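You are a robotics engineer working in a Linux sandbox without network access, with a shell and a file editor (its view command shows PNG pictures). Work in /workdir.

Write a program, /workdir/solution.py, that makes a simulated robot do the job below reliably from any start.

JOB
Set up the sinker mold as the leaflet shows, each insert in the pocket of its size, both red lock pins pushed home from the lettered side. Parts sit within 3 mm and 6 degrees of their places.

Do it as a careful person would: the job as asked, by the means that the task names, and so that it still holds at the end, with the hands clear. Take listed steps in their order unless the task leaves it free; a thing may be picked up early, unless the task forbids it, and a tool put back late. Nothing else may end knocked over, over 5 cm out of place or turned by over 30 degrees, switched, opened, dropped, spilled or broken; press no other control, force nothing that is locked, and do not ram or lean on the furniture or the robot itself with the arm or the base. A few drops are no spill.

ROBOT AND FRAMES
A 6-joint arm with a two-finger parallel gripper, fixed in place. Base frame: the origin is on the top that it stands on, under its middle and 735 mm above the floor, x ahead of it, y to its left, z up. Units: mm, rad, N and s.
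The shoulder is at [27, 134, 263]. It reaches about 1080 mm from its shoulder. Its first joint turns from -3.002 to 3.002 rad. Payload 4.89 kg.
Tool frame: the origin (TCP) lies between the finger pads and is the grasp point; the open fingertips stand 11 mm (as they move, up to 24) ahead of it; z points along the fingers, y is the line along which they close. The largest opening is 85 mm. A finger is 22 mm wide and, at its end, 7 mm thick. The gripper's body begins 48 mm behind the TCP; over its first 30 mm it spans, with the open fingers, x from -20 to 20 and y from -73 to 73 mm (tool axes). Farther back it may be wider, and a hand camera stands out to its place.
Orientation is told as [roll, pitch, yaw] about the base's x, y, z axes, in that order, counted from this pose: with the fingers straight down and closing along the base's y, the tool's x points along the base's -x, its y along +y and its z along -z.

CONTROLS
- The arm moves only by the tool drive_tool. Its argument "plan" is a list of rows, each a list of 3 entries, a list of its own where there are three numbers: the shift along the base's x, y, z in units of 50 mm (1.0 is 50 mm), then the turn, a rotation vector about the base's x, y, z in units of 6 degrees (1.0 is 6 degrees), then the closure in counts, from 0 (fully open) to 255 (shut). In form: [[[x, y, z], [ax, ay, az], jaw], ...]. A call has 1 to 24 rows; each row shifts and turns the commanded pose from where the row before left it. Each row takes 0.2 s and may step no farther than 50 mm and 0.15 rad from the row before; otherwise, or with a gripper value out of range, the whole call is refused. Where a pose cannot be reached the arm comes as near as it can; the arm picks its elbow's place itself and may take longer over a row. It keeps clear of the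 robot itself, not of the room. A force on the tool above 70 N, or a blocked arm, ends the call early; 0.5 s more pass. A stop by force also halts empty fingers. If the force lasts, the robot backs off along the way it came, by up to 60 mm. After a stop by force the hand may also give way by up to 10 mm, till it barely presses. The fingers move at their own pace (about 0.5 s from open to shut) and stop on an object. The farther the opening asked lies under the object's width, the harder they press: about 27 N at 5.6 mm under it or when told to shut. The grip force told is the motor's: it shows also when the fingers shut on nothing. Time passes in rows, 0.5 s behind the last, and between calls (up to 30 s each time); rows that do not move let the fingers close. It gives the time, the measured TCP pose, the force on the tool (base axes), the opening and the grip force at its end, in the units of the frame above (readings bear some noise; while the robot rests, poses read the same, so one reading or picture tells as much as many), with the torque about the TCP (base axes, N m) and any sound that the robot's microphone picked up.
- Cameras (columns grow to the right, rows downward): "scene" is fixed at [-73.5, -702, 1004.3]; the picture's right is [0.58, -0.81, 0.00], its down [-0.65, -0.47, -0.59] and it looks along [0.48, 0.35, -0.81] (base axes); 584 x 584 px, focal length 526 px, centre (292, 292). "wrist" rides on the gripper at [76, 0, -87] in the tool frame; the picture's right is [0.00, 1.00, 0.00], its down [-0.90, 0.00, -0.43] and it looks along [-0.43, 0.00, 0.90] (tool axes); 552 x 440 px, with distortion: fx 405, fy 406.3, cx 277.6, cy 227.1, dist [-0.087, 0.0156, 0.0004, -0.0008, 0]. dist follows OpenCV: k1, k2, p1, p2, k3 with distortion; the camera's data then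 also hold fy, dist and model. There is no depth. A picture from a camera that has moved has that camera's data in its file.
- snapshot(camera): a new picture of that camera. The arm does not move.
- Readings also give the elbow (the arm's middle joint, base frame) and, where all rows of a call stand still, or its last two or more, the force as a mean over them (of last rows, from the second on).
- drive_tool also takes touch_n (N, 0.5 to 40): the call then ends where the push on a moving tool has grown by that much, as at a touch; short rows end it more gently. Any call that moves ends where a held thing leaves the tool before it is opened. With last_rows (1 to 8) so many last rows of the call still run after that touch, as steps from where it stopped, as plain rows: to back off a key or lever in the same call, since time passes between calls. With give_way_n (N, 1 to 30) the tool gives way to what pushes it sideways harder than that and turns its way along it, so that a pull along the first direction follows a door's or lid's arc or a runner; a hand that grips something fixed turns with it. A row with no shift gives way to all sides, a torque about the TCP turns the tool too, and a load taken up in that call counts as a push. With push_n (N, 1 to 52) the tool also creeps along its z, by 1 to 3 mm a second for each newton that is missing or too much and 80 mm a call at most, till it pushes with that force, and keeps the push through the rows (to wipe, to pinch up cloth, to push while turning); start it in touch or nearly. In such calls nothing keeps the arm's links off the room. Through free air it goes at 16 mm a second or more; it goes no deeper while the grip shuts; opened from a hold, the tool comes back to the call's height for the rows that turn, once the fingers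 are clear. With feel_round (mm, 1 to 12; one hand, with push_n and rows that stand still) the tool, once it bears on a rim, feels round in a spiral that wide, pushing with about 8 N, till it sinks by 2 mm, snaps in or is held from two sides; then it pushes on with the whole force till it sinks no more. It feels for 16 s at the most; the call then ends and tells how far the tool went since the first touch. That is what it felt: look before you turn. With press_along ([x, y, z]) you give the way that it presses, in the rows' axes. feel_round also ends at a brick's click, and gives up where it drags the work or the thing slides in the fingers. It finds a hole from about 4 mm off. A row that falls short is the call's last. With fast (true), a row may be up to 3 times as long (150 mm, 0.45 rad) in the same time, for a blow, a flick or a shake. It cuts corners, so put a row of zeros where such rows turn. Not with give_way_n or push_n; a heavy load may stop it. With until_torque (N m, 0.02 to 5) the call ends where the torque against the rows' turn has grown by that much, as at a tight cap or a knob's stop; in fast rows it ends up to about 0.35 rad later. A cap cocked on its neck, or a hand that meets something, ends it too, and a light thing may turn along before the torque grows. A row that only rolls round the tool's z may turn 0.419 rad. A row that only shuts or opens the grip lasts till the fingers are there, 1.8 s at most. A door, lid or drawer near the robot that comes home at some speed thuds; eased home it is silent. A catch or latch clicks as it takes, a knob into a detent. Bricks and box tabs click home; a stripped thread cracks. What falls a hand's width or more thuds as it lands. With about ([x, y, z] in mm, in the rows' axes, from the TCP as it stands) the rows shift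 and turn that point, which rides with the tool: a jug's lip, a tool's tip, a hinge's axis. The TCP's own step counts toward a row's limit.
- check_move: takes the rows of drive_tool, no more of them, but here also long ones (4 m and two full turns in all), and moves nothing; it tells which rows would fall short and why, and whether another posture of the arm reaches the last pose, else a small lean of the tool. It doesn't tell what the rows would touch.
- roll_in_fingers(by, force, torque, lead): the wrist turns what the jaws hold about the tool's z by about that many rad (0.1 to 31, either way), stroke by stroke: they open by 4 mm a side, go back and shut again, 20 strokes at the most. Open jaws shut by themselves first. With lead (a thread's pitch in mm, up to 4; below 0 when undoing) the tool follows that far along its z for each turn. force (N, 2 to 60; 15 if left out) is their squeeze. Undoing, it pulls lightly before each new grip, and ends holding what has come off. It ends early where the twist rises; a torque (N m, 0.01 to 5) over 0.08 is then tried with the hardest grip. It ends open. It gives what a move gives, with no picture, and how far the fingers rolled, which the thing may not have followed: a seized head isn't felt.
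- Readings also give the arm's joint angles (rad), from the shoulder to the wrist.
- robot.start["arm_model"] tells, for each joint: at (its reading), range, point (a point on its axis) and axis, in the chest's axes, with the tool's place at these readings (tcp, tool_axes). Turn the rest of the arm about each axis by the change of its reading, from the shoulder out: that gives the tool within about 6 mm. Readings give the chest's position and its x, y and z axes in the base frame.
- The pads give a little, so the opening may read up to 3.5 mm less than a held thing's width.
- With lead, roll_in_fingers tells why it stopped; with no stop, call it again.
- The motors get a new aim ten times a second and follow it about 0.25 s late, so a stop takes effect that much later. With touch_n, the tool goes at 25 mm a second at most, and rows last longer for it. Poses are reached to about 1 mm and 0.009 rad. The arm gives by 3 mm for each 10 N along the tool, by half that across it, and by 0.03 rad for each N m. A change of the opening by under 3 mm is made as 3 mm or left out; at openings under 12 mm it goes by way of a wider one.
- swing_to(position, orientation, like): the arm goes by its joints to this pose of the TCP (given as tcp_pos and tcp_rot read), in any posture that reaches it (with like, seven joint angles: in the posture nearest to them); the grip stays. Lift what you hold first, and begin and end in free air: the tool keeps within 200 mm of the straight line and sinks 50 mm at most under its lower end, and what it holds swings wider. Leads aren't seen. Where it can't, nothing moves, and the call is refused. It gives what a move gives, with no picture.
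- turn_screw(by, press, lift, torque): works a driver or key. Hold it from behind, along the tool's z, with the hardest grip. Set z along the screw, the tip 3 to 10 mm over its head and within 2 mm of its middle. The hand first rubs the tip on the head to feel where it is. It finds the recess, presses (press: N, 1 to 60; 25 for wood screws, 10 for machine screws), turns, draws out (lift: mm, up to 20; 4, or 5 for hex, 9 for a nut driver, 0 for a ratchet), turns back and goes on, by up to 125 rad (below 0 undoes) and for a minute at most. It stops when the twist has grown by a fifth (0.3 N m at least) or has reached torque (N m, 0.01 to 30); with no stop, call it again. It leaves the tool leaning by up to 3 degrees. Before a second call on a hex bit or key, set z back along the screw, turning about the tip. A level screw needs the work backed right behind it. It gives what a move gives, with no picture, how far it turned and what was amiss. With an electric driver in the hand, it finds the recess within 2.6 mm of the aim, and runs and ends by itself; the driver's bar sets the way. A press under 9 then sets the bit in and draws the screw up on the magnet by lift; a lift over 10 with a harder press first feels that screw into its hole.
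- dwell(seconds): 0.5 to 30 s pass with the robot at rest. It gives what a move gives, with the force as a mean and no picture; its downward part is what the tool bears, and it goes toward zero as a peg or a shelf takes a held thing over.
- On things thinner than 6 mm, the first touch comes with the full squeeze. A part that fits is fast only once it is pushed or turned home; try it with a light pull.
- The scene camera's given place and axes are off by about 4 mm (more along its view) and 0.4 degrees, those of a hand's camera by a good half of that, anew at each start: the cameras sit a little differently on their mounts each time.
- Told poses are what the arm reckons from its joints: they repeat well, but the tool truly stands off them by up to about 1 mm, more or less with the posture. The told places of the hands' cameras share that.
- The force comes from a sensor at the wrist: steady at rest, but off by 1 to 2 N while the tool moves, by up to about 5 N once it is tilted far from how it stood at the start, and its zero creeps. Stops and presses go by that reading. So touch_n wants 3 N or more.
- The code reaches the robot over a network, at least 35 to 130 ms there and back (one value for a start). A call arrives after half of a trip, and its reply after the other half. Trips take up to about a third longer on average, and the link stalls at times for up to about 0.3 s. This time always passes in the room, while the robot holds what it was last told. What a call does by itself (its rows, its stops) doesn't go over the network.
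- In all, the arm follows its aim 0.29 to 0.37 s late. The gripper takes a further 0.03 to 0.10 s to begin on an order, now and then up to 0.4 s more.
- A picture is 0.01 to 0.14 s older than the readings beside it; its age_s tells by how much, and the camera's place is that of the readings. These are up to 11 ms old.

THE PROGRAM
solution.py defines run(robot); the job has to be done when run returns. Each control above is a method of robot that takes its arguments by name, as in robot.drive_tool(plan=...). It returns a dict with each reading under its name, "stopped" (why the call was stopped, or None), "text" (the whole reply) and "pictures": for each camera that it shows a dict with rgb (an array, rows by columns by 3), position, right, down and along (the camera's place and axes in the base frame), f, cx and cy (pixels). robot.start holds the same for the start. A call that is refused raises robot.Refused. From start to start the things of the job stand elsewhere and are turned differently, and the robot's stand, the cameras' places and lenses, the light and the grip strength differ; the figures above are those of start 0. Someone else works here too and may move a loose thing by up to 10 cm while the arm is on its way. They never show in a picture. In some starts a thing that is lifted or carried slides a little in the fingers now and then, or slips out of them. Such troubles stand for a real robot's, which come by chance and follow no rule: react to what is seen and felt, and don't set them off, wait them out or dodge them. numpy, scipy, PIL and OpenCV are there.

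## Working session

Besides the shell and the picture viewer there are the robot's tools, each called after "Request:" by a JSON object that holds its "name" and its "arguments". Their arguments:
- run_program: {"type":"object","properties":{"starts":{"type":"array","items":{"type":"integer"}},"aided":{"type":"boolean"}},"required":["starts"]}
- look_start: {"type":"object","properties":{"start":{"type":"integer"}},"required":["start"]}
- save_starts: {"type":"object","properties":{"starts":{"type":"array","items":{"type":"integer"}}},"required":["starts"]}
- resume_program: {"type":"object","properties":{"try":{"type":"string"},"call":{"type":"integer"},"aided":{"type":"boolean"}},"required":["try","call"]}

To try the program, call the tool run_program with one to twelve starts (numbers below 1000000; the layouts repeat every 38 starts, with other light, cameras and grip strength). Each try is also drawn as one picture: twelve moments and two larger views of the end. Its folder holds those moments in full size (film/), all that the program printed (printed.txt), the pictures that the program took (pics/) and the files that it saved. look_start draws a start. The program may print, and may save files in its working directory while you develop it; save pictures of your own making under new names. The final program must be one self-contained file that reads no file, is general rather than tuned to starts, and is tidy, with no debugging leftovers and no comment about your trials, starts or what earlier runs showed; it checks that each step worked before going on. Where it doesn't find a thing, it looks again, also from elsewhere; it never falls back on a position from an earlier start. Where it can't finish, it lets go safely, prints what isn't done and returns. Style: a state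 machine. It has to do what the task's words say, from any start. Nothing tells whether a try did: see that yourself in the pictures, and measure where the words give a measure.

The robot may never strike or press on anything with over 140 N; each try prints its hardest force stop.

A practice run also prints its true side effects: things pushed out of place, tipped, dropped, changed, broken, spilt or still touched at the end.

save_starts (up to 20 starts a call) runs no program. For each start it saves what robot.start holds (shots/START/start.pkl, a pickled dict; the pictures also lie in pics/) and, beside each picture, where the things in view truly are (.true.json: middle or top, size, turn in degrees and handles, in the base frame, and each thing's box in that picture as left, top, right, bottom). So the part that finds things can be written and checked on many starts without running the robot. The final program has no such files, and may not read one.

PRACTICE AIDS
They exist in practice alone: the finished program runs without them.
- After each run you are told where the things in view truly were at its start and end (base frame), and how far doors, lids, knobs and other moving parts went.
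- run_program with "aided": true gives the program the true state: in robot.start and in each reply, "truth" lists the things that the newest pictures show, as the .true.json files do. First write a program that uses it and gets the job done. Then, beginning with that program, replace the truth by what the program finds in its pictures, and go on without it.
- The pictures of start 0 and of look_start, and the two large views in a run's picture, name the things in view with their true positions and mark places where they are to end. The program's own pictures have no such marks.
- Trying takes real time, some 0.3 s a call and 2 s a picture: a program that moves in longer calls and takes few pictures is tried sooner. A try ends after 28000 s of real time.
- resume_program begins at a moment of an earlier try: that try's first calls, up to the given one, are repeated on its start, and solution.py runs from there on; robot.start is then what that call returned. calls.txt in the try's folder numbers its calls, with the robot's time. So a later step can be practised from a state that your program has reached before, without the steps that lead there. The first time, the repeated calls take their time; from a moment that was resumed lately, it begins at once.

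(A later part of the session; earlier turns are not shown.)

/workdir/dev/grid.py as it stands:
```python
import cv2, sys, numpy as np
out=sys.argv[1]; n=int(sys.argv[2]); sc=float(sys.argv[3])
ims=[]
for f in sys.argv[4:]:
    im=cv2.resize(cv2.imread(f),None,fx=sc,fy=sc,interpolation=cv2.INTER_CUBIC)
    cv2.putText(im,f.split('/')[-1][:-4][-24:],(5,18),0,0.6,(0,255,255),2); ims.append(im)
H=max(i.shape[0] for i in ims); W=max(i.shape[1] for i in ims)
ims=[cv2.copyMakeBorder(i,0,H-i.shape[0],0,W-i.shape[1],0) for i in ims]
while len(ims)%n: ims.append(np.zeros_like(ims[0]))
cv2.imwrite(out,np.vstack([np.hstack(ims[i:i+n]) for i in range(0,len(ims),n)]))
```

Request:
{"name": "run_program", "arguments": {"starts": [5,6,12,19,22,23,28,29,33,18,26,17], "aided": true}}

```text
start 5: the program ran to its end; ended at 35 s after 26 calls; force stops 0; side effects: none; picture: runs/010_start5/film.png
truly, at the start (base frame, mm): quarter ounce insert middle [178.0, -297.0, 18.0], turned 80.0 degrees; half ounce insert middle [510.0, -440.0, 30.0], turned 145.0 degrees; one ounce insert middle [367.0, -138.0, 14.0], turned -179.0 degrees; two ounce insert middle [169.0, -373.0, 16.0], turned 95.0 degrees; sprue plate middle [485.0, -227.0, 28.0], turned 0.0 degrees; lock pin middle [295.0, -235.0, 27.0], turned 0.0 degrees; lock pin middle [695.0, -235.0, 27.0], turned 0.0 degrees; core pin middle [675.0, -386.0, 45.0], turned 0.0 degrees; core pin middle [729.0, -387.0, 45.0], turned 0.0 degrees; core pin middle [675.0, -326.0, 45.0], turned 0.0 degrees; core pin middle [730.0, -326.0, 45.0], turned 0.0 degrees; pouring cup middle [310.0, -153.0, 15.0], turned 136.0 degrees; mold leaflet middle [504.0, -20.0, 133.0], turned 1.0 degrees; mold parts board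 middle [495.0, -312.0, 21.0], turned 0.0 degrees; mold block middle [495.0, -347.0, 50.0], turned 0.0 degrees; orange cloth middle [955.0, -273.0, 22.0], its own corners [[898.0, -348.0, 13.0], [961.0, -297.0, 1.0], [1038.0, -338.0, 20.0], [892.0, -182.0, 1.0]], 25% lying open
truly, at the end (base frame, mm): quarter ounce insert middle [178.0, -297.0, 18.0], turned 80.0 degrees; half ounce insert middle [510.0, -440.0, 30.0], turned 145.0 degrees; one ounce insert middle [367.0, -138.0, 14.0], turned -179.0 degrees; two ounce insert middle [169.0, -373.0, 16.0], turned 95.0 degrees; sprue plate middle [485.0, -227.0, 28.0], turned 0.0 degrees; lock pin middle [295.0, -235.0, 27.0], turned 0.0 degrees; lock pin middle [695.0, -235.0, 27.0], turned 0.0 degrees; core pin middle [675.0, -386.0, 45.0], turned 0.0 degrees; core pin middle [729.0, -387.0, 45.0], turned 0.0 degrees; core pin middle [675.0, -326.0, 45.0], turned 0.0 degrees; core pin middle [730.0, -326.0, 45.0], turned 0.0 degrees; pouring cup middle [310.0, -153.0, 15.0], turned 136.0 degrees; mold block middle [495.0, -347.0, 50.0], turned 0.0 degrees; mold parts board middle [495.0, -312.0, 21.0], turned 0.0 degrees; mold leaflet middle [504.0, -20.0, 133.0], turned 1.0 degrees
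2.8 [ 0.  -0.5  0.5] [-0.002  0.002 -0.   ] [0.   0.01 0.26 0.27 0.   0.  ] 
4.8 [ 0.3  0.5 -0.2] [-0.002  0.    -0.   ] [ 0.    0.07  0.23  0.29 -0.    0.  ] 
6.8 [ 0.2  0.2 -0.1] [-0.002  0.    -0.   ] [ 0.    0.1   0.23  0.34 -0.    0.  ] 
8.7 [ 0.2  0.3 -0.4] [ 0.    -0.002 -0.   ] [ 0.    0.11  0.25  0.36 -0.    0.  ] 
10.5 [-0.3  0.3  0.4] [ 0.  0. -0.] [ 0.    0.46  0.17  0.64 -0.    0.  ] 
12.9 [ 0.1  0.2 -0.5] [-0.002  0.    -0.   ] [ 0.    0.42  0.17  0.58 -0.    0.  ] 
16.2 [ 0.2  0.1 -0.1] [0.002 0.003 0.002] [ 0.    0.41  0.17  0.58  0.   -0.  ] 
19.6 [-0.7 -0.5 -0.2] [ 0.    -0.007 -0.   ] [ 0.    0.31  0.16  0.47 -0.    0.  ] 
22.4 [-0.4 -0.4 -0.4] [ 0.003 -0.002 -0.   ] [0.   0.31 0.16 0.47 0.   0.  ] 
25.2 [0.  0.8 0.2] [-0.002 -0.002  0.002] [0.   0.57 0.19 0.75 0.   0.  ] 
27.6 [-0.2 -0.3 -0.2] [ 0.    -0.002  0.004] [-0.    0.16  0.16  0.32  0.   -0.  ] 
30.9 [ 0.3 -0.3 -0.2] [-0.003  0.    -0.   ] [-0.    0.15  0.16  0.31 -0.    0.  ] 
34.3 [ 0.1  0.1 -0.2] [-0.002  0.002  0.   ] [0.   0.14 0.16 0.3  0.   0.  ]

start 6: the program ran to its end; ended at 44 s after 28 calls; force stops 0; side effects: none; picture: runs/010_start6/film.png
truly, at the start (base frame, mm): quarter ounce insert middle [243.0, -469.0, 18.0], turned -136.0 degrees; half ounce insert middle [125.0, -367.0, 12.0], turned -94.0 degrees; one ounce insert middle [304.0, -483.0, 14.0], turned 180.0 degrees; two ounce insert middle [439.0, -430.0, 30.0], turned 36.0 degrees; sprue plate middle [435.0, -227.0, 28.0], turned 0.0 degrees; lock pin middle [245.0, -235.0, 27.0], turned 0.0 degrees; lock pin middle [645.0, -235.0, 27.0], turned 0.0 degrees; core pin middle [625.0, -386.0, 45.0], turned 0.0 degrees; core pin middle [679.0, -387.0, 45.0], turned 0.0 degrees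; core pin middle [625.0, -326.0, 45.0], turned 0.0 degrees; core pin middle [680.0, -326.0, 45.0], turned 0.0 degrees; pouring cup middle [255.0, -331.0, 27.0], turned 128.0 degrees; mold leaflet middle [430.0, -34.0, 133.0], turned 5.0 degrees
truly, at the end (base frame, mm): quarter ounce insert middle [243.0, -469.0, 18.0], turned -136.0 degrees; half ounce insert middle [125.0, -367.0, 12.0], turned -94.0 degrees; one ounce insert middle [304.0, -483.0, 14.0], turned 180.0 degrees; two ounce insert middle [439.0, -430.0, 30.0], turned 36.0 degrees; sprue plate middle [435.0, -227.0, 28.0], turned 0.0 degrees; lock pin middle [245.0, -235.0, 27.0], turned 0.0 degrees; lock pin middle [645.0, -235.0, 27.0], turned 0.0 degrees; core pin middle [625.0, -386.0, 45.0], turned 0.0 degrees; core pin middle [679.0, -387.0, 45.0], turned 0.0 degrees; core pin middle [625.0, -326.0, 45.0], turned 0.0 degrees; core pin middle [680.0, -326.0, 45.0], turned 0.0 degrees; pouring cup middle [255.0, -331.0, 27.0], turned 128.0 degrees; mold block middle [445.0, -347.0, 50.0], turned 0.0 degrees; mold parts board middle [445.0, -312.0, 21.0], turned 0.0 degrees; mold leaflet middle [490.0, -55.0, 133.0], turned 6.0 degrees
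3.1 [-0.4 -0.4  0.3] [0. 0. 0.] [ 0.    0.03  0.25  0.27 -0.    0.  ] 
4.9 [-0.2 -0.1 -0.3] [ 0.    -0.002  0.   ] [0.   0.08 0.23 0.3  0.   0.  ] 
6.8 [ 0.2  0.  -0.3] [ 0.    -0.002  0.   ] [ 0.    0.11  0.24  0.35 -0.    0.  ] 
8.6 [ 0.   0.3 -0.4] [ 0.    -0.002  0.   ] [ 0.    0.11  0.26  0.37 -0.    0.  ] 
10.6 [-0.4  0.1 -0.4] [0.002 0.    0.   ] [-0.    0.19  0.15  0.34 -0.   -0.  ] 
12.4 [-0.5  0.4  0.2] [ 0.    -0.002  0.   ] [-0.    0.34  0.16  0.5  -0.    0.  ] 
20.7 [-0.6  0.1 -0.4] [-0.001 -0.     0.001] [-0.    0.34  0.16  0.5  -0.   -0.  ] 
29.1 [-0.1  0.2 -0.3] [ 0.     0.    -0.002] [ 0.    0.17  0.15  0.32 -0.    0.  ] 
32.3 [-0.3  0.  -0.3] [ 0.002 -0.    -0.004] [ 0.    0.17  0.15  0.32 -0.    0.  ] 
35.5 [-0.3 -0.4  0.2] [ 0.004  0.002 -0.003] [-0.    0.31  0.16  0.48  0.   -0.  ] 
37.3 [-0.   0.6 -0.7] [ 0.     0.    -0.002] [ 0.    0.19  0.16  0.35 -0.    0.  ] 
40.5 [-0.8 -0.  -0.3] [ 0.     0.005 -0.002] [-0.    0.17  0.16  0.33 -0.    0.  ] 
43.8 [-0.5  0.5  0. ] [-0.004 -0.002 -0.003] [0.   0.16 0.16 0.32 0.   0.  ]

start 12: the program ran to its end; ended at 27 s after 20 calls; force stops 0; side effects: none; picture: runs/010_start12/film.png
truly, at the start (base frame, mm): quarter ounce insert middle [420.0, -181.0, 30.0], turned 96.0 degrees; half ounce insert middle [126.0, -370.0, 18.0], turned 12.0 degrees; one ounce insert middle [278.0, -388.0, 30.0], turned 135.0 degrees; two ounce insert middle [470.0, -414.0, 30.0], turned 34.0 degrees; sprue plate middle [435.0, -227.0, 28.0], turned 0.0 degrees; lock pin middle [245.0, -235.0, 27.0], turned 0.0 degrees; lock pin middle [645.0, -235.0, 27.0], turned 0.0 degrees; core pin middle [625.0, -386.0, 45.0], turned 0.0 degrees; core pin middle [679.0, -387.0, 45.0], turned 0.0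 degrees; core pin middle [625.0, -326.0, 45.0], turned 0.0 degrees; core pin middle [680.0, -326.0, 45.0], turned 0.0 degrees; pouring cup middle [150.0, -484.0, 11.0], turned 158.0 degrees; mold leaflet middle [429.0, -36.0, 133.0], turned -3.0 degrees
truly, at the end (base frame, mm): quarter ounce insert middle [420.0, -181.0, 30.0], turned 97.0 degrees; half ounce insert middle [126.0, -370.0, 18.0], turned 12.0 degrees; one ounce insert middle [278.0, -388.0, 30.0], turned 136.0 degrees; two ounce insert middle [470.0, -414.0, 30.0], turned 34.0 degrees; sprue plate middle [435.0, -227.0, 28.0], turned 0.0 degrees; lock pin middle [245.0, -235.0, 27.0], turned 0.0 degrees; lock pin middle [645.0, -235.0, 27.0], turned 0.0 degrees; core pin middle [625.0, -386.0, 45.0], turned 0.0 degrees; core pin middle [679.0, -387.0, 45.0], turned 0.0 degrees; core pin middle [625.0, -326.0, 45.0], turned 0.0 degrees; core pin middle [680.0, -326.0, 45.0], turned 0.0 degrees; pouring cup middle [150.0, -484.0, 11.0], turned 158.0 degrees; mold block middle [445.0, -347.0, 50.0], turned 0.0 degrees; mold parts board middle [445.0, -312.0, 21.0], turned 0.0 degrees; mold leaflet middle [486.0, -75.0, 133.0], turned 0.0 degrees
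3.6 [-0.1 -0.6 -0.2] [-0.002  0.    -0.003] [-0.    0.03  0.24  0.27 -0.   -0.  ] 
5.5 [ 0.7  0.  -0. ] [-0.004 -0.002 -0.003] [0.   0.08 0.23 0.3  0.   0.  ] 
7.5 [0.  0.1 0.2] [-0.002 -0.002 -0.003] [ 0.    0.11  0.24  0.35 -0.   -0.  ] 
9.4 [0.3 0.1 0.3] [-0.002  0.    -0.003] [ 0.    0.11  0.25  0.36 -0.    0.  ] 
12.1 [ 0.5  0.2 -0.2] [-0.004  0.    -0.003] [ 0.    0.29  0.16  0.45  0.   -0.  ] 
15.1 [-0.2  0.1  0.1] [ 0.    -0.    -0.003] [ 0.    0.2   0.15  0.35 -0.    0.  ] 
17.8 [ 0.1  0.2 -0.1] [-0.001  0.003  0.002] [ 0.    0.2   0.15  0.35  0.   -0.  ] 
20.6 [ 0.6 -0.  -0.3] [0.    0.003 0.   ] [0.   0.19 0.16 0.34 0.   0.  ] 
24.0 [ 0.3 -0.4  0.2] [ 0.     0.004 -0.002] [0.   0.17 0.16 0.33 0.   0.  ] 
27.3 [ 0.1 -0.4 -0. ] [ 0.002 -0.    -0.001] [-0.    0.16  0.16  0.32  0.   -0.  ]

start 19: the program ran to its end; ended at 38 s after 22 calls; force stops 0; side effects: none; picture: runs/010_start19/film.png
truly, at the start (base frame, mm): quarter ounce insert middle [610.0, 103.0, 30.0], turned 163.0 degrees; half ounce insert middle [295.0, -10.0, 30.0], turned 156.0 degrees; one ounce insert middle [368.0, -20.0, 30.0], turned -70.0 degrees; two ounce insert middle [535.0, -81.0, 18.0], turned 168.0 degrees; sprue plate middle [433.0, 183.0, 28.0], turned 45.0 degrees; lock pin middle [304.0, 43.0, 27.0], turned 45.0 degrees; lock pin middle [586.0, 326.0, 27.0], turned 45.0 degrees; core pin middle [680.0, 205.0, 45.0], turned 45.0 degrees; core pin middle [719.0, 242.0, 45.0], turned 45.0 degrees; core pin middle [637.0, 247.0, 45.0], turned 45.0 degrees; core pin middle [676.0, 286.0, 45.0], turned 45.0 degrees; pouring cup middle [310.0, -133.0, 11.0], turned 141.0 degrees; mold block middle [525.0, 105.0, 50.0], turned 45.0 degrees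; mold parts board middle [500.0, 130.0, 21.0], turned 45.0 degrees
truly, at the end (base frame, mm): quarter ounce insert middle [610.0, 103.0, 30.0], turned 163.0 degrees; half ounce insert middle [295.0, -10.0, 30.0], turned 156.0 degrees; one ounce insert middle [368.0, -20.0, 30.0], turned -70.0 degrees; two ounce insert middle [535.0, -81.0, 18.0], turned 168.0 degrees; sprue plate middle [433.0, 183.0, 28.0], turned 45.0 degrees; lock pin middle [304.0, 43.0, 27.0], turned 45.0 degrees; lock pin middle [586.0, 326.0, 27.0], turned 45.0 degrees; core pin middle [680.0, 205.0, 45.0], turned 45.0 degrees; core pin middle [719.0, 242.0, 45.0], turned 45.0 degrees; core pin middle [637.0, 247.0, 45.0], turned 45.0 degrees; core pin middle [676.0, 286.0, 45.0], turned 45.0 degrees; pouring cup middle [310.0, -133.0, 11.0], turned 141.0 degrees; mold block middle [525.0, 105.0, 50.0], turned 45.0 degrees; mold parts board middle [500.0, 130.0, 21.0], turned 45.0 degrees; mold leaflet middle [309.0, 335.0, 133.0], turned 43.0 degrees
3.7 [-0.3 -0.2  0.5] [-0.003 -0.002 -0.001] [ 0.    0.04  0.24  0.28  0.   -0.  ] 
5.6 [-0.7 -0.2  0.2] [-0.001 -0.004 -0.001] [ 0.    0.09  0.23  0.32 -0.   -0.  ] 
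7.4 [-0.7  0.1  0.5] [-0.001 -0.004 -0.001] [-0.    0.11  0.25  0.36 -0.   -0.  ] 
9.3 [-0.9  0.1 -0.2] [-0.003 -0.002 -0.001] [-0.    0.02  0.28  0.3  -0.   -0.  ] 
12.3 [-0.9  0.2  0. ] [-0.003 -0.002 -0.001] [ 0.    0.16  0.15  0.31  0.   -0.  ] 
14.9 [-0.4  0.  -0.2] [-0.003 -0.002 -0.001] [ 0.    0.62  0.19  0.81 -0.   -0.  ] 
23.3 [-0.6 -0.3 -0.1] [-0.    -0.002 -0.002] [ 0.    0.61  0.19  0.8  -0.    0.  ] 
31.7 [-0.2 -0.5 -0.6] [-0.003  0.002  0.002] [-0.    0.22  0.16  0.38 -0.   -0.  ] 
34.9 [-0.7 -0.2 -0. ] [-0.     0.005 -0.002] [0.   0.2  0.16 0.36 0.   0.  ] 
38.2 [-0.8  0.   0.2] [ 0.005  0.002 -0.002] [ 0.    0.19  0.16  0.35 -0.    0.  ]

start 22: the program ran to its end; ended at 25 s after 22 calls; force stops 0; side effects: none; picture: runs/010_start22/film.png
truly, at the start (base frame, mm): quarter ounce insert middle [155.0, -329.0, 18.0], turned -80.0 degrees; half ounce insert middle [350.0, -89.0, 12.0], turned -2.0 degrees; one ounce insert middle [333.0, -222.0, 30.0], turned 107.0 degrees; two ounce insert middle [574.0, -426.0, 18.0], turned -110.0 degrees; sprue plate middle [485.0, -177.0, 28.0], turned 0.0 degrees; lock pin middle [295.0, -185.0, 27.0], turned 0.0 degrees; lock pin middle [695.0, -185.0, 27.0], turned 0.0 degrees; core pin middle [675.0, -336.0, 45.0], turned 0.0 degrees; core pin middle [729.0, -337.0, 45.0], turned 0.0 degrees; core pin middle [675.0, -276.0, 45.0], turned 0.0 degrees; core pin middle [730.0, -276.0, 45.0], turned 0.0 degrees; pouring cup middle [400.0, -424.0, 15.0], turned -27.0 degrees; mold leaflet middle [488.0, 29.0, 133.0], turned 1.0 degrees; mold block middle [495.0, -297.0, 50.0], turned 0.0 degrees; mold parts board middle [495.0, -262.0, 21.0], turned 0.0 degrees
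truly, at the end (base frame, mm): quarter ounce insert middle [155.0, -329.0, 18.0], turned -80.0 degrees; half ounce insert middle [350.0, -89.0, 12.0], turned -2.0 degrees; one ounce insert middle [333.0, -222.0, 30.0], turned 107.0 degrees; two ounce insert middle [574.0, -426.0, 18.0], turned -110.0 degrees; sprue plate middle [485.0, -177.0, 28.0], turned 0.0 degrees; lock pin middle [295.0, -185.0, 27.0], turned 0.0 degrees; lock pin middle [695.0, -185.0, 27.0], turned 0.0 degrees; core pin middle [675.0, -336.0, 45.0], turned 0.0 degrees; core pin middle [729.0, -337.0, 45.0], turned 0.0 degrees; core pin middle [675.0, -276.0, 45.0], turned 0.0 degrees; core pin middle [730.0, -276.0, 45.0], turned 0.0 degrees; pouring cup middle [400.0, -424.0, 15.0], turned -27.0 degrees; mold block middle [495.0, -297.0, 50.0], turned 0.0 degrees; mold parts board middle [495.0, -262.0, 21.0], turned 0.0 degrees; mold leaflet middle [488.0, 29.0, 133.0], turned 1.0 degrees
2.4 [-0.3  0.5  0.2] [ 0.003  0.    -0.002] [-0.    0.02  0.25  0.27  0.   -0.  ] 
4.1 [ 0.1  0.5 -0.3] [ 0.003 -0.002 -0.002] [0.   0.07 0.22 0.3  0.   0.  ] 
5.8 [ 0.3  0.1 -0.2] [ 0.004 -0.003 -0.002] [ 0.    0.11  0.24  0.35 -0.    0.  ] 
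7.4 [0.4 0.6 0.3] [ 0.     0.    -0.002] [-0.    0.09  0.27  0.36 -0.    0.  ] 
8.9 [ 0.   0.1 -0.2] [ 0.002  0.    -0.002] [-0.    0.4   0.17  0.56  0.   -0.  ] 
11.2 [-0.2  0.1 -0.2] [ 0.     0.005 -0.002] [-0.    0.51  0.18  0.69  0.   -0.  ] 
14.2 [ 0.2  0.1 -0.6] [-0. -0. -0.] [-0.    0.52  0.18  0.7  -0.   -0.  ] 
17.3 [-0.2 -0.1  0. ] [-0.     0.002 -0.   ] [-0.    0.16  0.15  0.32 -0.   -0.  ] 
19.0 [0.  0.1 0.2] [-0.002  0.003  0.002] [ 0.    0.18  0.16  0.34  0.   -0.  ] 
22.1 [-0.5  0.2 -0.1] [-0.002 -0.002 -0.003] [-0.    0.17  0.16  0.33  0.    0.  ] 
25.1 [ 0.3  0.1 -0.4] [0.002 0.002 0.004] [-0.    0.15  0.16  0.31 -0.   -0.  ]

start 23: the program ran to its end; ended at 28 s after 22 calls; force stops 0; side effects: none; picture: runs/010_start23/film.png
truly, at the start (base frame, mm): quarter ounce insert middle [448.0, -366.0, 18.0], turned 10.0 degrees; half ounce insert middle [571.0, -75.0, 30.0], turned 143.0 degrees; one ounce insert middle [365.0, -41.0, 19.0], turned -10.0 degrees; two ounce insert middle [177.0, -316.0, 18.0], turned 56.0 degrees; sprue plate middle [485.0, -127.0, 28.0], turned 0.0 degrees; lock pin middle [295.0, -135.0, 27.0], turned 0.0 degrees; lock pin middle [695.0, -135.0, 27.0], turned 0.0 degrees; core pin middle [675.0, -286.0, 45.0], turned 0.0 degrees; core pin middle [729.0, -287.0, 45.0], turned 0.0 degrees; core pin middle [675.0, -226.0, 45.0], turned 0.0 degrees; core pin middle [730.0, -226.0, 45.0], turned 0.0 degrees; pouring cup middle [398.0, -317.0, 27.0], turned -98.0 degrees; mold leaflet middle [495.0, 73.0, 133.0], turned 0.0 degrees; mold block middle [495.0, -247.0, 50.0], turned 0.0 degrees; mold parts board middle [495.0, -212.0, 21.0], turned 0.0 degrees
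truly, at the end (base frame, mm): quarter ounce insert middle [448.0, -366.0, 18.0], turned 10.0 degrees; half ounce insert middle [571.0, -75.0, 30.0], turned 143.0 degrees; one ounce insert middle [365.0, -41.0, 19.0], turned -10.0 degrees; two ounce insert middle [177.0, -316.0, 18.0], turned 56.0 degrees; sprue plate middle [485.0, -127.0, 28.0], turned 0.0 degrees; lock pin middle [295.0, -135.0, 27.0], turned 0.0 degrees; lock pin middle [695.0, -135.0, 27.0], turned 0.0 degrees; core pin middle [675.0, -286.0, 45.0], turned 0.0 degrees; core pin middle [729.0, -287.0, 45.0], turned 0.0 degrees; core pin middle [675.0, -226.0, 45.0], turned 0.0 degrees; core pin middle [730.0, -226.0, 45.0], turned 0.0 degrees; pouring cup middle [398.0, -317.0, 27.0], turned -98.0 degrees; mold block middle [495.0, -247.0, 50.0], turned 0.0 degrees; mold parts board middle [495.0, -212.0, 21.0], turned 0.0 degrees; mold leaflet middle [495.0, 73.0, 133.0], turned 0.0 degrees
2.9 [0.4 0.3 0. ] [-0.002  0.     0.005] [-0.    0.03  0.24  0.28 -0.   -0.  ] 
4.8 [-0.4  0.3 -0.2] [-0.002 -0.002  0.005] [-0.    0.08  0.23  0.31  0.    0.  ] 
6.6 [0.2 0.4 0.3] [-0.    -0.002 -0.004] [ 0.    0.11  0.25  0.36 -0.    0.  ] 
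8.4 [0.3 0.1 0. ] [ 0.     0.    -0.004] [ 0.    0.04  0.27  0.31 -0.    0.  ] 
10.8 [ 0.3 -0.1 -0.1] [ 0.     0.002 -0.004] [-0.    0.17  0.15  0.32 -0.   -0.  ] 
13.2 [-0.4  0.2  0.1] [-0.002  0.    -0.004] [-0.    0.5   0.18  0.68 -0.    0.  ] 
16.4 [-0.5  0.3 -0.3] [-0.     0.003 -0.002] [-0.    0.5   0.18  0.68 -0.   -0.  ] 
19.6 [-0.5 -0.3 -0.5] [ 0.    -0.005  0.002] [ 0.    0.23  0.15  0.38  0.   -0.  ] 
21.2 [-0.3  0.2 -0. ] [0.004 0.003 0.002] [-0.    0.2   0.16  0.36 -0.   -0.  ] 
24.4 [-0.2  0.3 -0.2] [ 0.002 -0.    -0.001] [ 0.    0.18  0.16  0.35  0.   -0.  ] 
27.6 [-0.5  0.2 -0.2] [ 0.002 -0.     0.002] [-0.    0.17  0.16  0.33 -0.   -0.  ]

start 28: the program ran to its end; ended at 25 s after 20 calls; force stops 0; side effects: none; picture: runs/010_start28/film.png
truly, at the start (base frame, mm): quarter ounce insert middle [350.0, -285.0, 30.0], turned -148.0 degrees; half ounce insert middle [150.0, -399.0, 18.0], turned 68.0 degrees; one ounce insert middle [215.0, -447.0, 30.0], turned -175.0 degrees; two ounce insert middle [277.0, -430.0, 30.0], turned 21.0 degrees; sprue plate middle [435.0, -227.0, 28.0], turned 0.0 degrees; lock pin middle [245.0, -235.0, 27.0], turned 0.0 degrees; lock pin middle [645.0, -235.0, 27.0], turned 0.0 degrees; core pin middle [625.0, -386.0, 45.0], turned 0.0 degrees; core pin middle [679.0, -387.0, 45.0], turned 0.0 degrees; core pin middle [625.0, -326.0, 45.0], turned 0.0 degrees; core pin middle [680.0, -326.0, 45.0], turned 0.0 degrees; pouring cup middle [443.0, -132.0, 18.0], turned -87.0 degrees; mold leaflet middle [421.0, -22.0, 133.0], turned 0.0 degrees; mold block middle [445.0, -347.0, 50.0], turned 0.0 degrees; mold parts board middle [445.0, -312.0, 21.0], turned 0.0 degrees
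truly, at the end (base frame, mm): quarter ounce insert middle [350.0, -285.0, 30.0], turned -148.0 degrees; half ounce insert middle [150.0, -399.0, 18.0], turned 68.0 degrees; one ounce insert middle [215.0, -447.0, 30.0], turned -175.0 degrees; two ounce insert middle [277.0, -430.0, 30.0], turned 21.0 degrees; sprue plate middle [435.0, -227.0, 28.0], turned 0.0 degrees; lock pin middle [245.0, -235.0, 27.0], turned 0.0 degrees; core pin middle [625.0, -386.0, 45.0], turned 0.0 degrees; core pin middle [679.0, -387.0, 45.0], turned 0.0 degrees; core pin middle [625.0, -326.0, 45.0], turned 0.0 degrees; core pin middle [680.0, -326.0, 45.0], turned 0.0 degrees; pouring cup middle [456.0, -157.0, 11.0], turned -180.0 degrees; mold block middle [445.0, -347.0, 50.0], turned 0.0 degrees; mold parts board middle [445.0, -312.0, 21.0], turned 0.0 degrees; mold leaflet middle [488.0, -45.0, 133.0], turned 1.0 degrees
2.4 [ 0.2  0.3 -0.1] [0.    0.002 0.   ] [ 0.    0.03  0.24  0.27 -0.    0.  ] 
4.2 [-0.1  0.   0.2] [0. 0. 0.] [ 0.    0.08  0.23  0.3  -0.    0.  ] 
6.0 [0.3 0.5 0. ] [0. 0. 0.] [ 0.    0.11  0.24  0.35 -0.    0.  ] 
7.8 [0.4 0.4 0.1] [0.002 0.    0.   ] [-0.    0.11  0.26  0.36 -0.   -0.  ] 
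10.1 [ 0.2  0.3 -0.1] [0.    0.004 0.   ] [0.   0.28 0.16 0.44 0.   0.  ] 
11.9 [-0.2 -0.1  0.3] [-0.001  0.002  0.   ] [-0.    0.26  0.16  0.41 -0.   -0.  ] 
15.1 [ 0.2 -0.2  0.3] [-0.     0.004  0.003] [ 0.    0.26  0.15  0.41  0.   -0.  ] 
18.3 [-0.3 -0.1 -0. ] [ 0.002  0.    -0.   ] [0.   0.18 0.16 0.34 0.   0.  ] 
21.5 [-0.   0.4  0.1] [-0.002  0.005 -0.003] [-0.    0.17  0.16  0.33  0.   -0.  ] 
24.8 [ 0.1 -0.2  0.1] [-0.     0.003  0.002] [-0.    0.16  0.16  0.32  0.    0.  ]

start 29: the program ran to its end; ended at 30 s after 22 calls; force stops 0; side effects: none; picture: runs/010_start29/film.png
truly, at the start (base frame, mm): quarter ounce insert middle [530.0, -432.0, 10.0], turned 2.0 degrees; half ounce insert middle [337.0, -182.0, 30.0], turned -94.0 degrees; one ounce insert middle [304.0, -384.0, 30.0], turned 177.0 degrees; two ounce insert middle [440.0, -366.0, 30.0], turned 26.0 degrees; sprue plate middle [485.0, -177.0, 28.0], turned 0.0 degrees; lock pin middle [295.0, -185.0, 27.0], turned 0.0 degrees; lock pin middle [695.0, -185.0, 27.0], turned 0.0 degrees; core pin middle [675.0, -336.0, 45.0], turned 0.0 degrees; core pin middle [729.0, -337.0, 45.0], turned 0.0 degrees; core pin middle [675.0, -276.0, 45.0], turned 0.0 degrees; core pin middle [730.0, -276.0, 45.0], turned 0.0 degrees; pouring cup middle [180.0, -306.0, 11.0], turned 94.0 degrees; mold leaflet middle [477.0, 4.0, 133.0], turned 2.0 degrees; mold block middle [495.0, -297.0, 50.0], turned 0.0 degrees; mold parts board middle [495.0, -262.0, 21.0], turned 0.0 degrees
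truly, at the end (base frame, mm): quarter ounce insert middle [530.0, -432.0, 10.0], turned 2.0 degrees; half ounce insert middle [337.0, -182.0, 30.0], turned -94.0 degrees; one ounce insert middle [304.0, -384.0, 30.0], turned 177.0 degrees; two ounce insert middle [440.0, -366.0, 30.0], turned 26.0 degrees; sprue plate middle [485.0, -177.0, 28.0], turned 0.0 degrees; lock pin middle [295.0, -185.0, 27.0], turned 0.0 degrees; core pin middle [675.0, -336.0, 45.0], turned 0.0 degrees; core pin middle [729.0, -337.0, 45.0], turned 0.0 degrees; core pin middle [730.0, -276.0, 45.0], turned 0.0 degrees; pouring cup middle [180.0, -306.0, 11.0], turned 94.0 degrees; mold block middle [495.0, -297.0, 50.0], turned 0.0 degrees; mold parts board middle [495.0, -262.0, 21.0], turned 0.0 degrees; mold leaflet middle [485.0, -1.0, 133.0], turned 3.0 degrees
3.0 [-0.1  0.2  0. ] [-0.     0.     0.002] [ 0.    0.02  0.25  0.27 -0.    0.  ] 
4.8 [-0.3  0.3  0. ] [-0.002 -0.002  0.002] [ 0.    0.07  0.23  0.3  -0.   -0.  ] 
6.7 [-0.1 -0.2  0.2] [-0.002 -0.002  0.002] [ 0.    0.11  0.24  0.35 -0.    0.  ] 
8.5 [0.1 0.  0. ] [-0.     0.     0.002] [ 0.    0.1   0.26  0.36 -0.    0.  ] 
11.3 [-0.2  0.1 -0.1] [-0.     0.002  0.002] [ 0.    0.12  0.16  0.28 -0.   -0.  ] 
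14.6 [-0.3 -0.1 -0.2] [-0.     0.002  0.   ] [ 0.    0.11  0.16  0.28 -0.   -0.  ] 
17.8 [ 0.  -0.2 -0.7] [0. 0. 0.] [-0.    0.44  0.17  0.61 -0.   -0.  ] 
20.5 [ 0.2 -0.3  0.1] [-0.     0.004 -0.002] [-0.    0.43  0.17  0.61  0.    0.  ] 
23.1 [ 0.5  0.2 -0.1] [ 0.005  0.002 -0.   ] [0.   0.18 0.16 0.34 0.   0.  ] 
26.3 [-0.2 -0.8 -0.4] [ 0.002 -0.001 -0.   ] [ 0.    0.17  0.16  0.33  0.   -0.  ] 
29.6 [ 0.  -0.1 -0.2] [-0.002 -0.     0.002] [-0.    0.16  0.16  0.32  0.   -0.  ]

start 33: the program ran to its end; ended at 20 s after 18 calls; force stops 0; side effects: none; picture: runs/010_start33/film.png
truly, at the start (base frame, mm): quarter ounce insert middle [368.0, -199.0, 30.0], turned -144.0 degrees; half ounce insert middle [336.0, -103.0, 30.0], turned 160.0 degrees; one ounce insert middle [397.0, -149.0, 30.0], turned 16.0 degrees; two ounce insert middle [277.0, -190.0, 18.0], turned 1.0 degrees; sprue plate middle [397.0, 147.0, 28.0], turned 45.0 degrees; lock pin middle [268.0, 7.0, 27.0], turned 45.0 degrees; lock pin middle [551.0, 290.0, 27.0], turned 45.0 degrees; core pin middle [644.0, 169.0, 45.0], turned 45.0 degrees; core pin middle [683.0, 206.0, 45.0], turned 45.0 degrees; core pin middle [602.0, 212.0, 45.0], turned 45.0 degrees; core pin middle [641.0, 251.0, 45.0], turned 45.0 degrees; pouring cup middle [298.0, -45.0, 27.0], turned 25.0 degrees; mold leaflet middle [291.0, 301.0, 133.0], turned 42.0 degrees; orange cloth middle [762.0, 447.0, 22.0], its own corners [[775.0, 354.0, 13.0], [783.0, 434.0, 1.0], [867.0, 459.0, 20.0], [653.0, 467.0, 1.0]], 25% lying open
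truly, at the end (base frame, mm): quarter ounce insert middle [368.0, -199.0, 30.0], turned -144.0 degrees; half ounce insert middle [336.0, -103.0, 30.0], turned 160.0 degrees; one ounce insert middle [397.0, -149.0, 30.0], turned 16.0 degrees; two ounce insert middle [277.0, -190.0, 18.0], turned 1.0 degrees; sprue plate middle [397.0, 147.0, 28.0], turned 45.0 degrees; lock pin middle [268.0, 7.0, 27.0], turned 45.0 degrees; core pin middle [683.0, 206.0, 45.0], turned 45.0 degrees; pouring cup middle [298.0, -45.0, 27.0], turned 25.0 degrees; mold block middle [489.0, 69.0, 50.0], turned 45.0 degrees; mold parts board middle [465.0, 94.0, 21.0], turned 45.0 degrees; mold leaflet middle [332.0, 311.0, 133.0], turned 45.0 degrees
2.7 [ 0.  -0.5 -0.2] [ 0.001 -0.003 -0.001] [-0.    0.06  0.23  0.28  0.   -0.  ] 
4.4 [-0.3 -0.2  0. ] [ 0.002 -0.005 -0.003] [0.   0.1  0.23 0.33 0.   0.  ] 
6.2 [ 0.4  0.4 -0.6] [-0.001  0.001 -0.001] [-0.    0.1   0.26  0.36 -0.   -0.  ] 
8.0 [ 0.2  0.  -0.2] [-0.001  0.001 -0.001] [ 0.   -0.01  0.28  0.27 -0.   -0.  ] 
9.8 [-0.1  0.6 -0.3] [-0.     0.004 -0.003] [-0.    0.35  0.16  0.51  0.    0.  ] 
11.5 [  6.4 -12.9  -0.5] [-0.004  0.001 -0.001] [ 0.    0.86  0.21  1.07  0.   -0.  ] 
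13.5 [  6.  -13.   -0.8] [-0.003  0.004 -0.001] [ 0.    0.26  0.16  0.42  0.   -0.  ] 
16.6 [  5.9 -13.3   0.2] [ 0.002  0.005 -0.002] [0.   0.23 0.16 0.4  0.   0.  ] 
19.9 [  6.1 -13.2  -0.2] [-0.002  0.001 -0.003] [-0.    0.22  0.16  0.38 -0.   -0.  ]

start 18: the program ran to its end; ended at 33 s after 26 calls; force stops 0; side effects: mold leaflet is still touched; picture: runs/010_start18/film.png
truly, at the start (base frame, mm): quarter ounce insert middle [205.0, -431.0, 30.0], turned 104.0 degrees; one ounce insert middle [112.0, -477.0, 18.0], turned 178.0 degrees; two ounce insert middle [423.0, -485.0, 16.0], turned 1.0 degrees; sprue plate middle [335.0, -227.0, 28.0], turned 0.0 degrees; lock pin middle [145.0, -235.0, 27.0], turned 0.0 degrees; lock pin middle [545.0, -235.0, 27.0], turned 0.0 degrees; core pin middle [525.0, -386.0, 45.0], turned 0.0 degrees; core pin middle [579.0, -387.0, 45.0], turned 0.0 degrees; core pin middle [525.0, -326.0, 45.0], turned 0.0 degrees; core pin middle [580.0, -326.0, 45.0], turned 0.0 degrees; pouring cup middle [69.0, -287.0, 27.0], turned 15.0 degrees; mold leaflet middle [374.0, -17.0, 133.0], turned 1.0 degrees
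truly, at the end (base frame, mm): quarter ounce insert middle [205.0, -431.0, 30.0], turned 104.0 degrees; one ounce insert middle [112.0, -477.0, 18.0], turned 178.0 degrees; two ounce insert middle [423.0, -485.0, 16.0], turned 1.0 degrees; sprue plate middle [335.0, -227.0, 28.0], turned 0.0 degrees; lock pin middle [145.0, -235.0, 27.0], turned 0.0 degrees; lock pin middle [545.0, -235.0, 27.0], turned 0.0 degrees; core pin middle [525.0, -326.0, 45.0], turned 0.0 degrees; pouring cup middle [69.0, -287.0, 27.0], turned 15.0 degrees; mold block middle [345.0, -347.0, 50.0], turned 0.0 degrees; mold parts board middle [345.0, -312.0, 21.0], turned 0.0 degrees; mold leaflet middle [371.0, -42.0, 143.0], turned 4.0 degrees; orange cloth middle [805.0, -273.0, 22.0], its own corners [[748.0, -348.0, 13.0], [811.0, -297.0, 1.0], [888.0, -338.0, 20.0], [742.0, -182.0, 1.0]], 25% lying open
2.9 [-0.  -0.3 -0.4] [-0.     0.002  0.002] [ 0.    0.06  0.23  0.29 -0.    0.  ] 
4.8 [ 0.3  0.2 -0.3] [0.    0.    0.002] [-0.    0.1   0.23  0.33 -0.   -0.  ] 
6.6 [-0.  -0.1  0.4] [0.    0.    0.002] [ 0.    0.11  0.25  0.36 -0.    0.  ] 
8.1 [54.4  0.2  0.2] [ 0.    -0.004  0.002] [ 0.    0.11  0.26  0.36 -0.    0.  ] 
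10.2 [54.6  0.  -0.2] [0.002 0.002 0.002] [-0.    0.21  0.15  0.36 -0.   -0.  ] 
12.2 [ 56.2 -21.5   0.1] [-0.002 -0.     0.002] [ 0.    0.84  0.21  1.06 -0.    0.  ] 
14.8 [ 56.3 -21.9   0.1] [ 0.001  0.001 -0.003] [-0.    0.83  0.21  1.04 -0.    0.  ] 
17.7 [ 56.6 -21.9   0.1] [0.    0.    0.002] [-0.    0.11  0.16  0.27 -0.   -0.  ] 
20.9 [ 56.6 -21.9   0.1] [0.004 0.    0.001] [ 0.    0.11  0.17  0.27 -0.    0.  ] 
24.2 [ 56.1 -21.6  -0.1] [-0.     0.001 -0.   ] [-0.    0.47  0.18  0.65 -0.    0.  ] 
26.4 [ 56.5 -21.4   0.2] [-0.     0.006  0.002] [-0.    0.19  0.16  0.35  0.   -0.  ] 
29.7 [ 55.8 -21.7  -0.4] [ 0.003 -0.    -0.003] [0.   0.18 0.16 0.35 0.   0.  ] 
33.0 [ 56.1 -22.3   0.4] [ 0.002 -0.    -0.001] [ 0.    0.17  0.16  0.33 -0.   -0.  ]

start 26: the program ran to its end; ended at 29 s after 22 calls; force stops 0; side effects: none; picture: runs/010_start26/film.png
truly, at the start (base frame, mm): quarter ounce insert middle [580.0, -420.0, 30.0], turned 93.0 degrees; half ounce insert middle [353.0, -176.0, 30.0], turned 91.0 degrees; one ounce insert middle [263.0, -346.0, 30.0], turned -21.0 degrees; two ounce insert middle [642.0, -497.0, 16.0], turned 4.0 degrees; sprue plate middle [485.0, -227.0, 28.0], turned 0.0 degrees; lock pin middle [295.0, -235.0, 27.0], turned 0.0 degrees; lock pin middle [695.0, -235.0, 27.0], turned 0.0 degrees; core pin middle [675.0, -386.0, 45.0], turned 0.0 degrees; core pin middle [729.0, -387.0, 45.0], turned 0.0 degrees; core pin middle [675.0, -326.0, 45.0], turned 0.0 degrees; core pin middle [730.0, -326.0, 45.0], turned 0.0 degrees; pouring cup middle [143.0, -315.0, 15.0], turned 37.0 degrees; mold leaflet middle [485.0, -37.0, 133.0], turned 0.0 degrees
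truly, at the end (base frame, mm): quarter ounce insert middle [580.0, -420.0, 30.0], turned 93.0 degrees; half ounce insert middle [353.0, -176.0, 30.0], turned 91.0 degrees; one ounce insert middle [263.0, -346.0, 30.0], turned -21.0 degrees; two ounce insert middle [642.0, -497.0, 16.0], turned 4.0 degrees; sprue plate middle [485.0, -227.0, 28.0], turned 0.0 degrees; lock pin middle [295.0, -235.0, 27.0], turned 0.0 degrees; lock pin middle [695.0, -235.0, 27.0], turned 0.0 degrees; core pin middle [675.0, -386.0, 45.0], turned 0.0 degrees; core pin middle [729.0, -387.0, 45.0], turned 0.0 degrees; core pin middle [675.0, -326.0, 45.0], turned 0.0 degrees; pouring cup middle [143.0, -315.0, 15.0], turned 37.0 degrees; mold block middle [495.0, -347.0, 50.0], turned 0.0 degrees; mold parts board middle [495.0, -312.0, 21.0], turned 0.0 degrees; mold leaflet middle [486.0, -38.0, 133.0], turned 0.0 degrees
3.5 [ 0.3 -0.4  0.1] [0. 0. 0.] [ 0.    0.02  0.26  0.27 -0.    0.  ] 
5.3 [ 0.   0.4 -0.4] [ 0.    -0.002  0.   ] [0.   0.07 0.23 0.29 0.   0.  ] 
7.3 [ 0.3  0.5 -0.1] [ 0.    -0.002  0.   ] [ 0.    0.1   0.23  0.34 -0.   -0.  ] 
9.1 [ 0.4 -0.4 -0.2] [ 0.    -0.002  0.   ] [ 0.    0.11  0.25  0.36 -0.    0.  ] 
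11.9 [ 0.4  0.3 -0.5] [0. 0. 0.] [ 0.    0.1   0.17  0.27 -0.    0.  ] 
13.5 [ 0.  -0.2  0. ] [0.002 0.    0.   ] [-0.    0.06  0.19  0.25  0.   -0.  ] 
16.7 [ 0.  -0.2 -0.3] [0.002 0.002 0.003] [-0.    0.06  0.2   0.26  0.   -0.  ] 
20.1 [ 0.2 -0.  -0.4] [-0.002 -0.002 -0.   ] [-0.    0.45  0.17  0.62 -0.   -0.  ] 
22.5 [-0.1  0.3  0.4] [0.    0.002 0.   ] [-0.    0.16  0.16  0.32 -0.    0.  ] 
25.7 [ 0.2 -0.1  0.1] [ 0.002 -0.    -0.003] [0.   0.15 0.16 0.31 0.   0.  ] 
28.9 [ 0.2 -0.5 -0.1] [ 0.002 -0.    -0.001] [-0.    0.14  0.16  0.3  -0.   -0.  ]

start 17: the program ran to its end; ended at 22 s after 18 calls; force stops 0; side effects: none; picture: runs/010_start17/film.png
truly, at the start (base frame, mm): quarter ounce insert middle [547.0, -109.0, 18.0], turned 98.0 degrees; half ounce insert middle [161.0, -259.0, 18.0], turned 38.0 degrees; one ounce insert middle [428.0, -234.0, 30.0], turned 67.0 degrees; two ounce insert middle [303.0, -436.0, 18.0], turned 31.0 degrees; sprue plate middle [485.0, -177.0, 28.0], turned 0.0 degrees; lock pin middle [295.0, -185.0, 27.0], turned 0.0 degrees; lock pin middle [695.0, -185.0, 27.0], turned 0.0 degrees; core pin middle [675.0, -336.0, 45.0], turned 0.0 degrees; core pin middle [729.0, -337.0, 45.0], turned 0.0 degrees; core pin middle [675.0, -276.0, 45.0], turned 0.0 degrees; core pin middle [730.0, -276.0, 45.0], turned 0.0 degrees; pouring cup middle [484.0, -103.0, 15.0], turned -88.0 degrees; mold block middle [495.0, -297.0, 50.0], turned 0.0 degrees; mold parts board middle [495.0, -262.0, 21.0], turned 0.0 degrees
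truly, at the end (base frame, mm): quarter ounce insert middle [547.0, -109.0, 18.0], turned 98.0 degrees; half ounce insert middle [161.0, -259.0, 18.0], turned 38.0 degrees; one ounce insert middle [428.0, -234.0, 30.0], turned 67.0 degrees; two ounce insert middle [303.0, -436.0, 18.0], turned 31.0 degrees; sprue plate middle [485.0, -177.0, 28.0], turned 0.0 degrees; lock pin middle [295.0, -185.0, 27.0], turned 0.0 degrees; lock pin middle [695.0, -185.0, 27.0], turned 0.0 degrees; core pin middle [675.0, -336.0, 45.0], turned 0.0 degrees; core pin middle [729.0, -337.0, 45.0], turned 0.0 degrees; core pin middle [675.0, -276.0, 45.0], turned 0.0 degrees; core pin middle [730.0, -276.0, 45.0], turned 0.0 degrees; pouring cup middle [484.0, -103.0, 15.0], turned -88.0 degrees; mold block middle [495.0, -297.0, 50.0], turned 0.0 degrees; mold parts board middle [495.0, -262.0, 21.0], turned 0.0 degrees; mold leaflet middle [473.0, 26.0, 133.0], turned -2.0 degrees
2.8 [ 0.5 -0.1 -0.1] [0.002 0.    0.   ] [ 0.    0.02  0.25  0.27 -0.    0.  ] 
4.7 [ 0.5 -0.1 -0.1] [ 0.002 -0.002  0.   ] [ 0.    0.07  0.23  0.3  -0.    0.  ] 
6.7 [-0.1 -0.2 -0. ] [ 0.002 -0.002  0.   ] [-0.    0.11  0.24  0.35 -0.   -0.  ] 
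8.7 [ 0.7 -0.2 -0.1] [ 0.002 -0.002  0.   ] [-0.    0.1   0.26  0.36 -0.    0.  ] 
11.6 [ 0.   0.3 -0.2] [ 0.     0.002 -0.   ] [0.   0.19 0.15 0.35 0.   0.  ] 
13.2 [ 0.2 -0.1 -0.1] [0. 0. 0.] [0.   0.25 0.16 0.4  0.   0.  ] 
15.3 [-0.3 -0.8  0.4] [0.002 0.    0.   ] [0.   0.18 0.16 0.34 0.   0.  ] 
18.7 [-0.1 -0.5 -0.3] [-0.002 -0.004  0.   ] [-0.    0.17  0.16  0.33 -0.   -0.  ] 
22.0 [-0.4 -0.1  0.5] [ 0.002 -0.    -0.001] [ 0.    0.16  0.16  0.31 -0.    0.  ]
```

```bash
cd /workdir; ls runs; cat runs/*start23/printed.txt; ls runs/*start23 runs/*start23/pics
```

```text
002_start1
004_start1
005_start1
006_start1
007_start1
008_start1
009_start2
010_start12
010_start17
010_start18
010_start19
010_start22
010_start23
010_start26
010_start28
010_start29
010_start33
010_start5
010_start6
2.9 [0.4 0.3 0. ] [-0.002  0.     0.005] [-0.    0.03  0.24  0.28 -0.   -0.  ] 
4.8 [-0.4  0.3 -0.2] [-0.002 -0.002  0.005] [-0.    0.08  0.23  0.31  0.    0.  ] 
6.6 [0.2 0.4 0.3] [-0.    -0.002 -0.004] [ 0.    0.11  0.25  0.36 -0.    0.  ] 
8.4 [0.3 0.1 0. ] [ 0.     0.    -0.004] [ 0.    0.04  0.27  0.31 -0.    0.  ] 
10.8 [ 0.3 -0.1 -0.1] [ 0.     0.002 -0.004] [-0.    0.17  0.15  0.32 -0.   -0.  ] 
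13.2 [-0.4  0.2  0.1] [-0.002  0.    -0.004] [-0.    0.5   0.18  0.68 -0.    0.  ] 
16.4 [-0.5  0.3 -0.3] [-0.     0.003 -0.002] [-0.    0.5   0.18  0.68 -0.   -0.  ] 
19.6 [-0.5 -0.3 -0.5] [ 0.    -0.005  0.002] [ 0.    0.23  0.15  0.38  0.   -0.  ] 
21.2 [-0.3  0.2 -0. ] [0.004 0.003 0.002] [-0.    0.2   0.16  0.36 -0.   -0.  ] 
24.4 [-0.2  0.3 -0.2] [ 0.002 -0.    -0.001] [ 0.    0.18  0.16  0.35  0.   -0.  ] 
27.6 [-0.5  0.2 -0.2] [ 0.002 -0.     0.002] [-0.    0.17  0.16  0.33 -0.   -0.  ] 
runs/010_start23:
calls.txt
film
film.png
log.json
pics
printed.txt
solution.py

runs/010_start23/pics:
000_scene.json
000_scene.png
000_wrist.json
000_wrist.png
002_wrist.json
002_wrist.png
004_wrist.json
004_wrist.png
007_wrist.json
007_wrist.png
009_wrist.json
009_wrist.png
011_wrist.json
011_wrist.png
014_wrist.json
014_wrist.png
016_wrist.json
016_wrist.png
019_wrist.json
019_wrist.png
021_wrist.json
021_wrist.png
023_wrist.json
023_wrist.png
026_wrist.json
026_wrist.png
```

```bash
cd /workdir; python3 dev/grid.py view/a.png 3 1.0 runs/010_start6/film/00* runs/010_start6/film/05* runs/010_start18/film/00* runs/010_start18/film/06* runs/010_start18/film/11* runs/010_start19/film/06*; ls runs/010_start18/film
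```

```text
00_0s.png
01_7s.png
02_7s.png
03_12s.png
04_12s.png
05_18s.png
06_18s.png
07_24s.png
08_24s.png
09_30s.png
10_30s.png
11_33s.png
```

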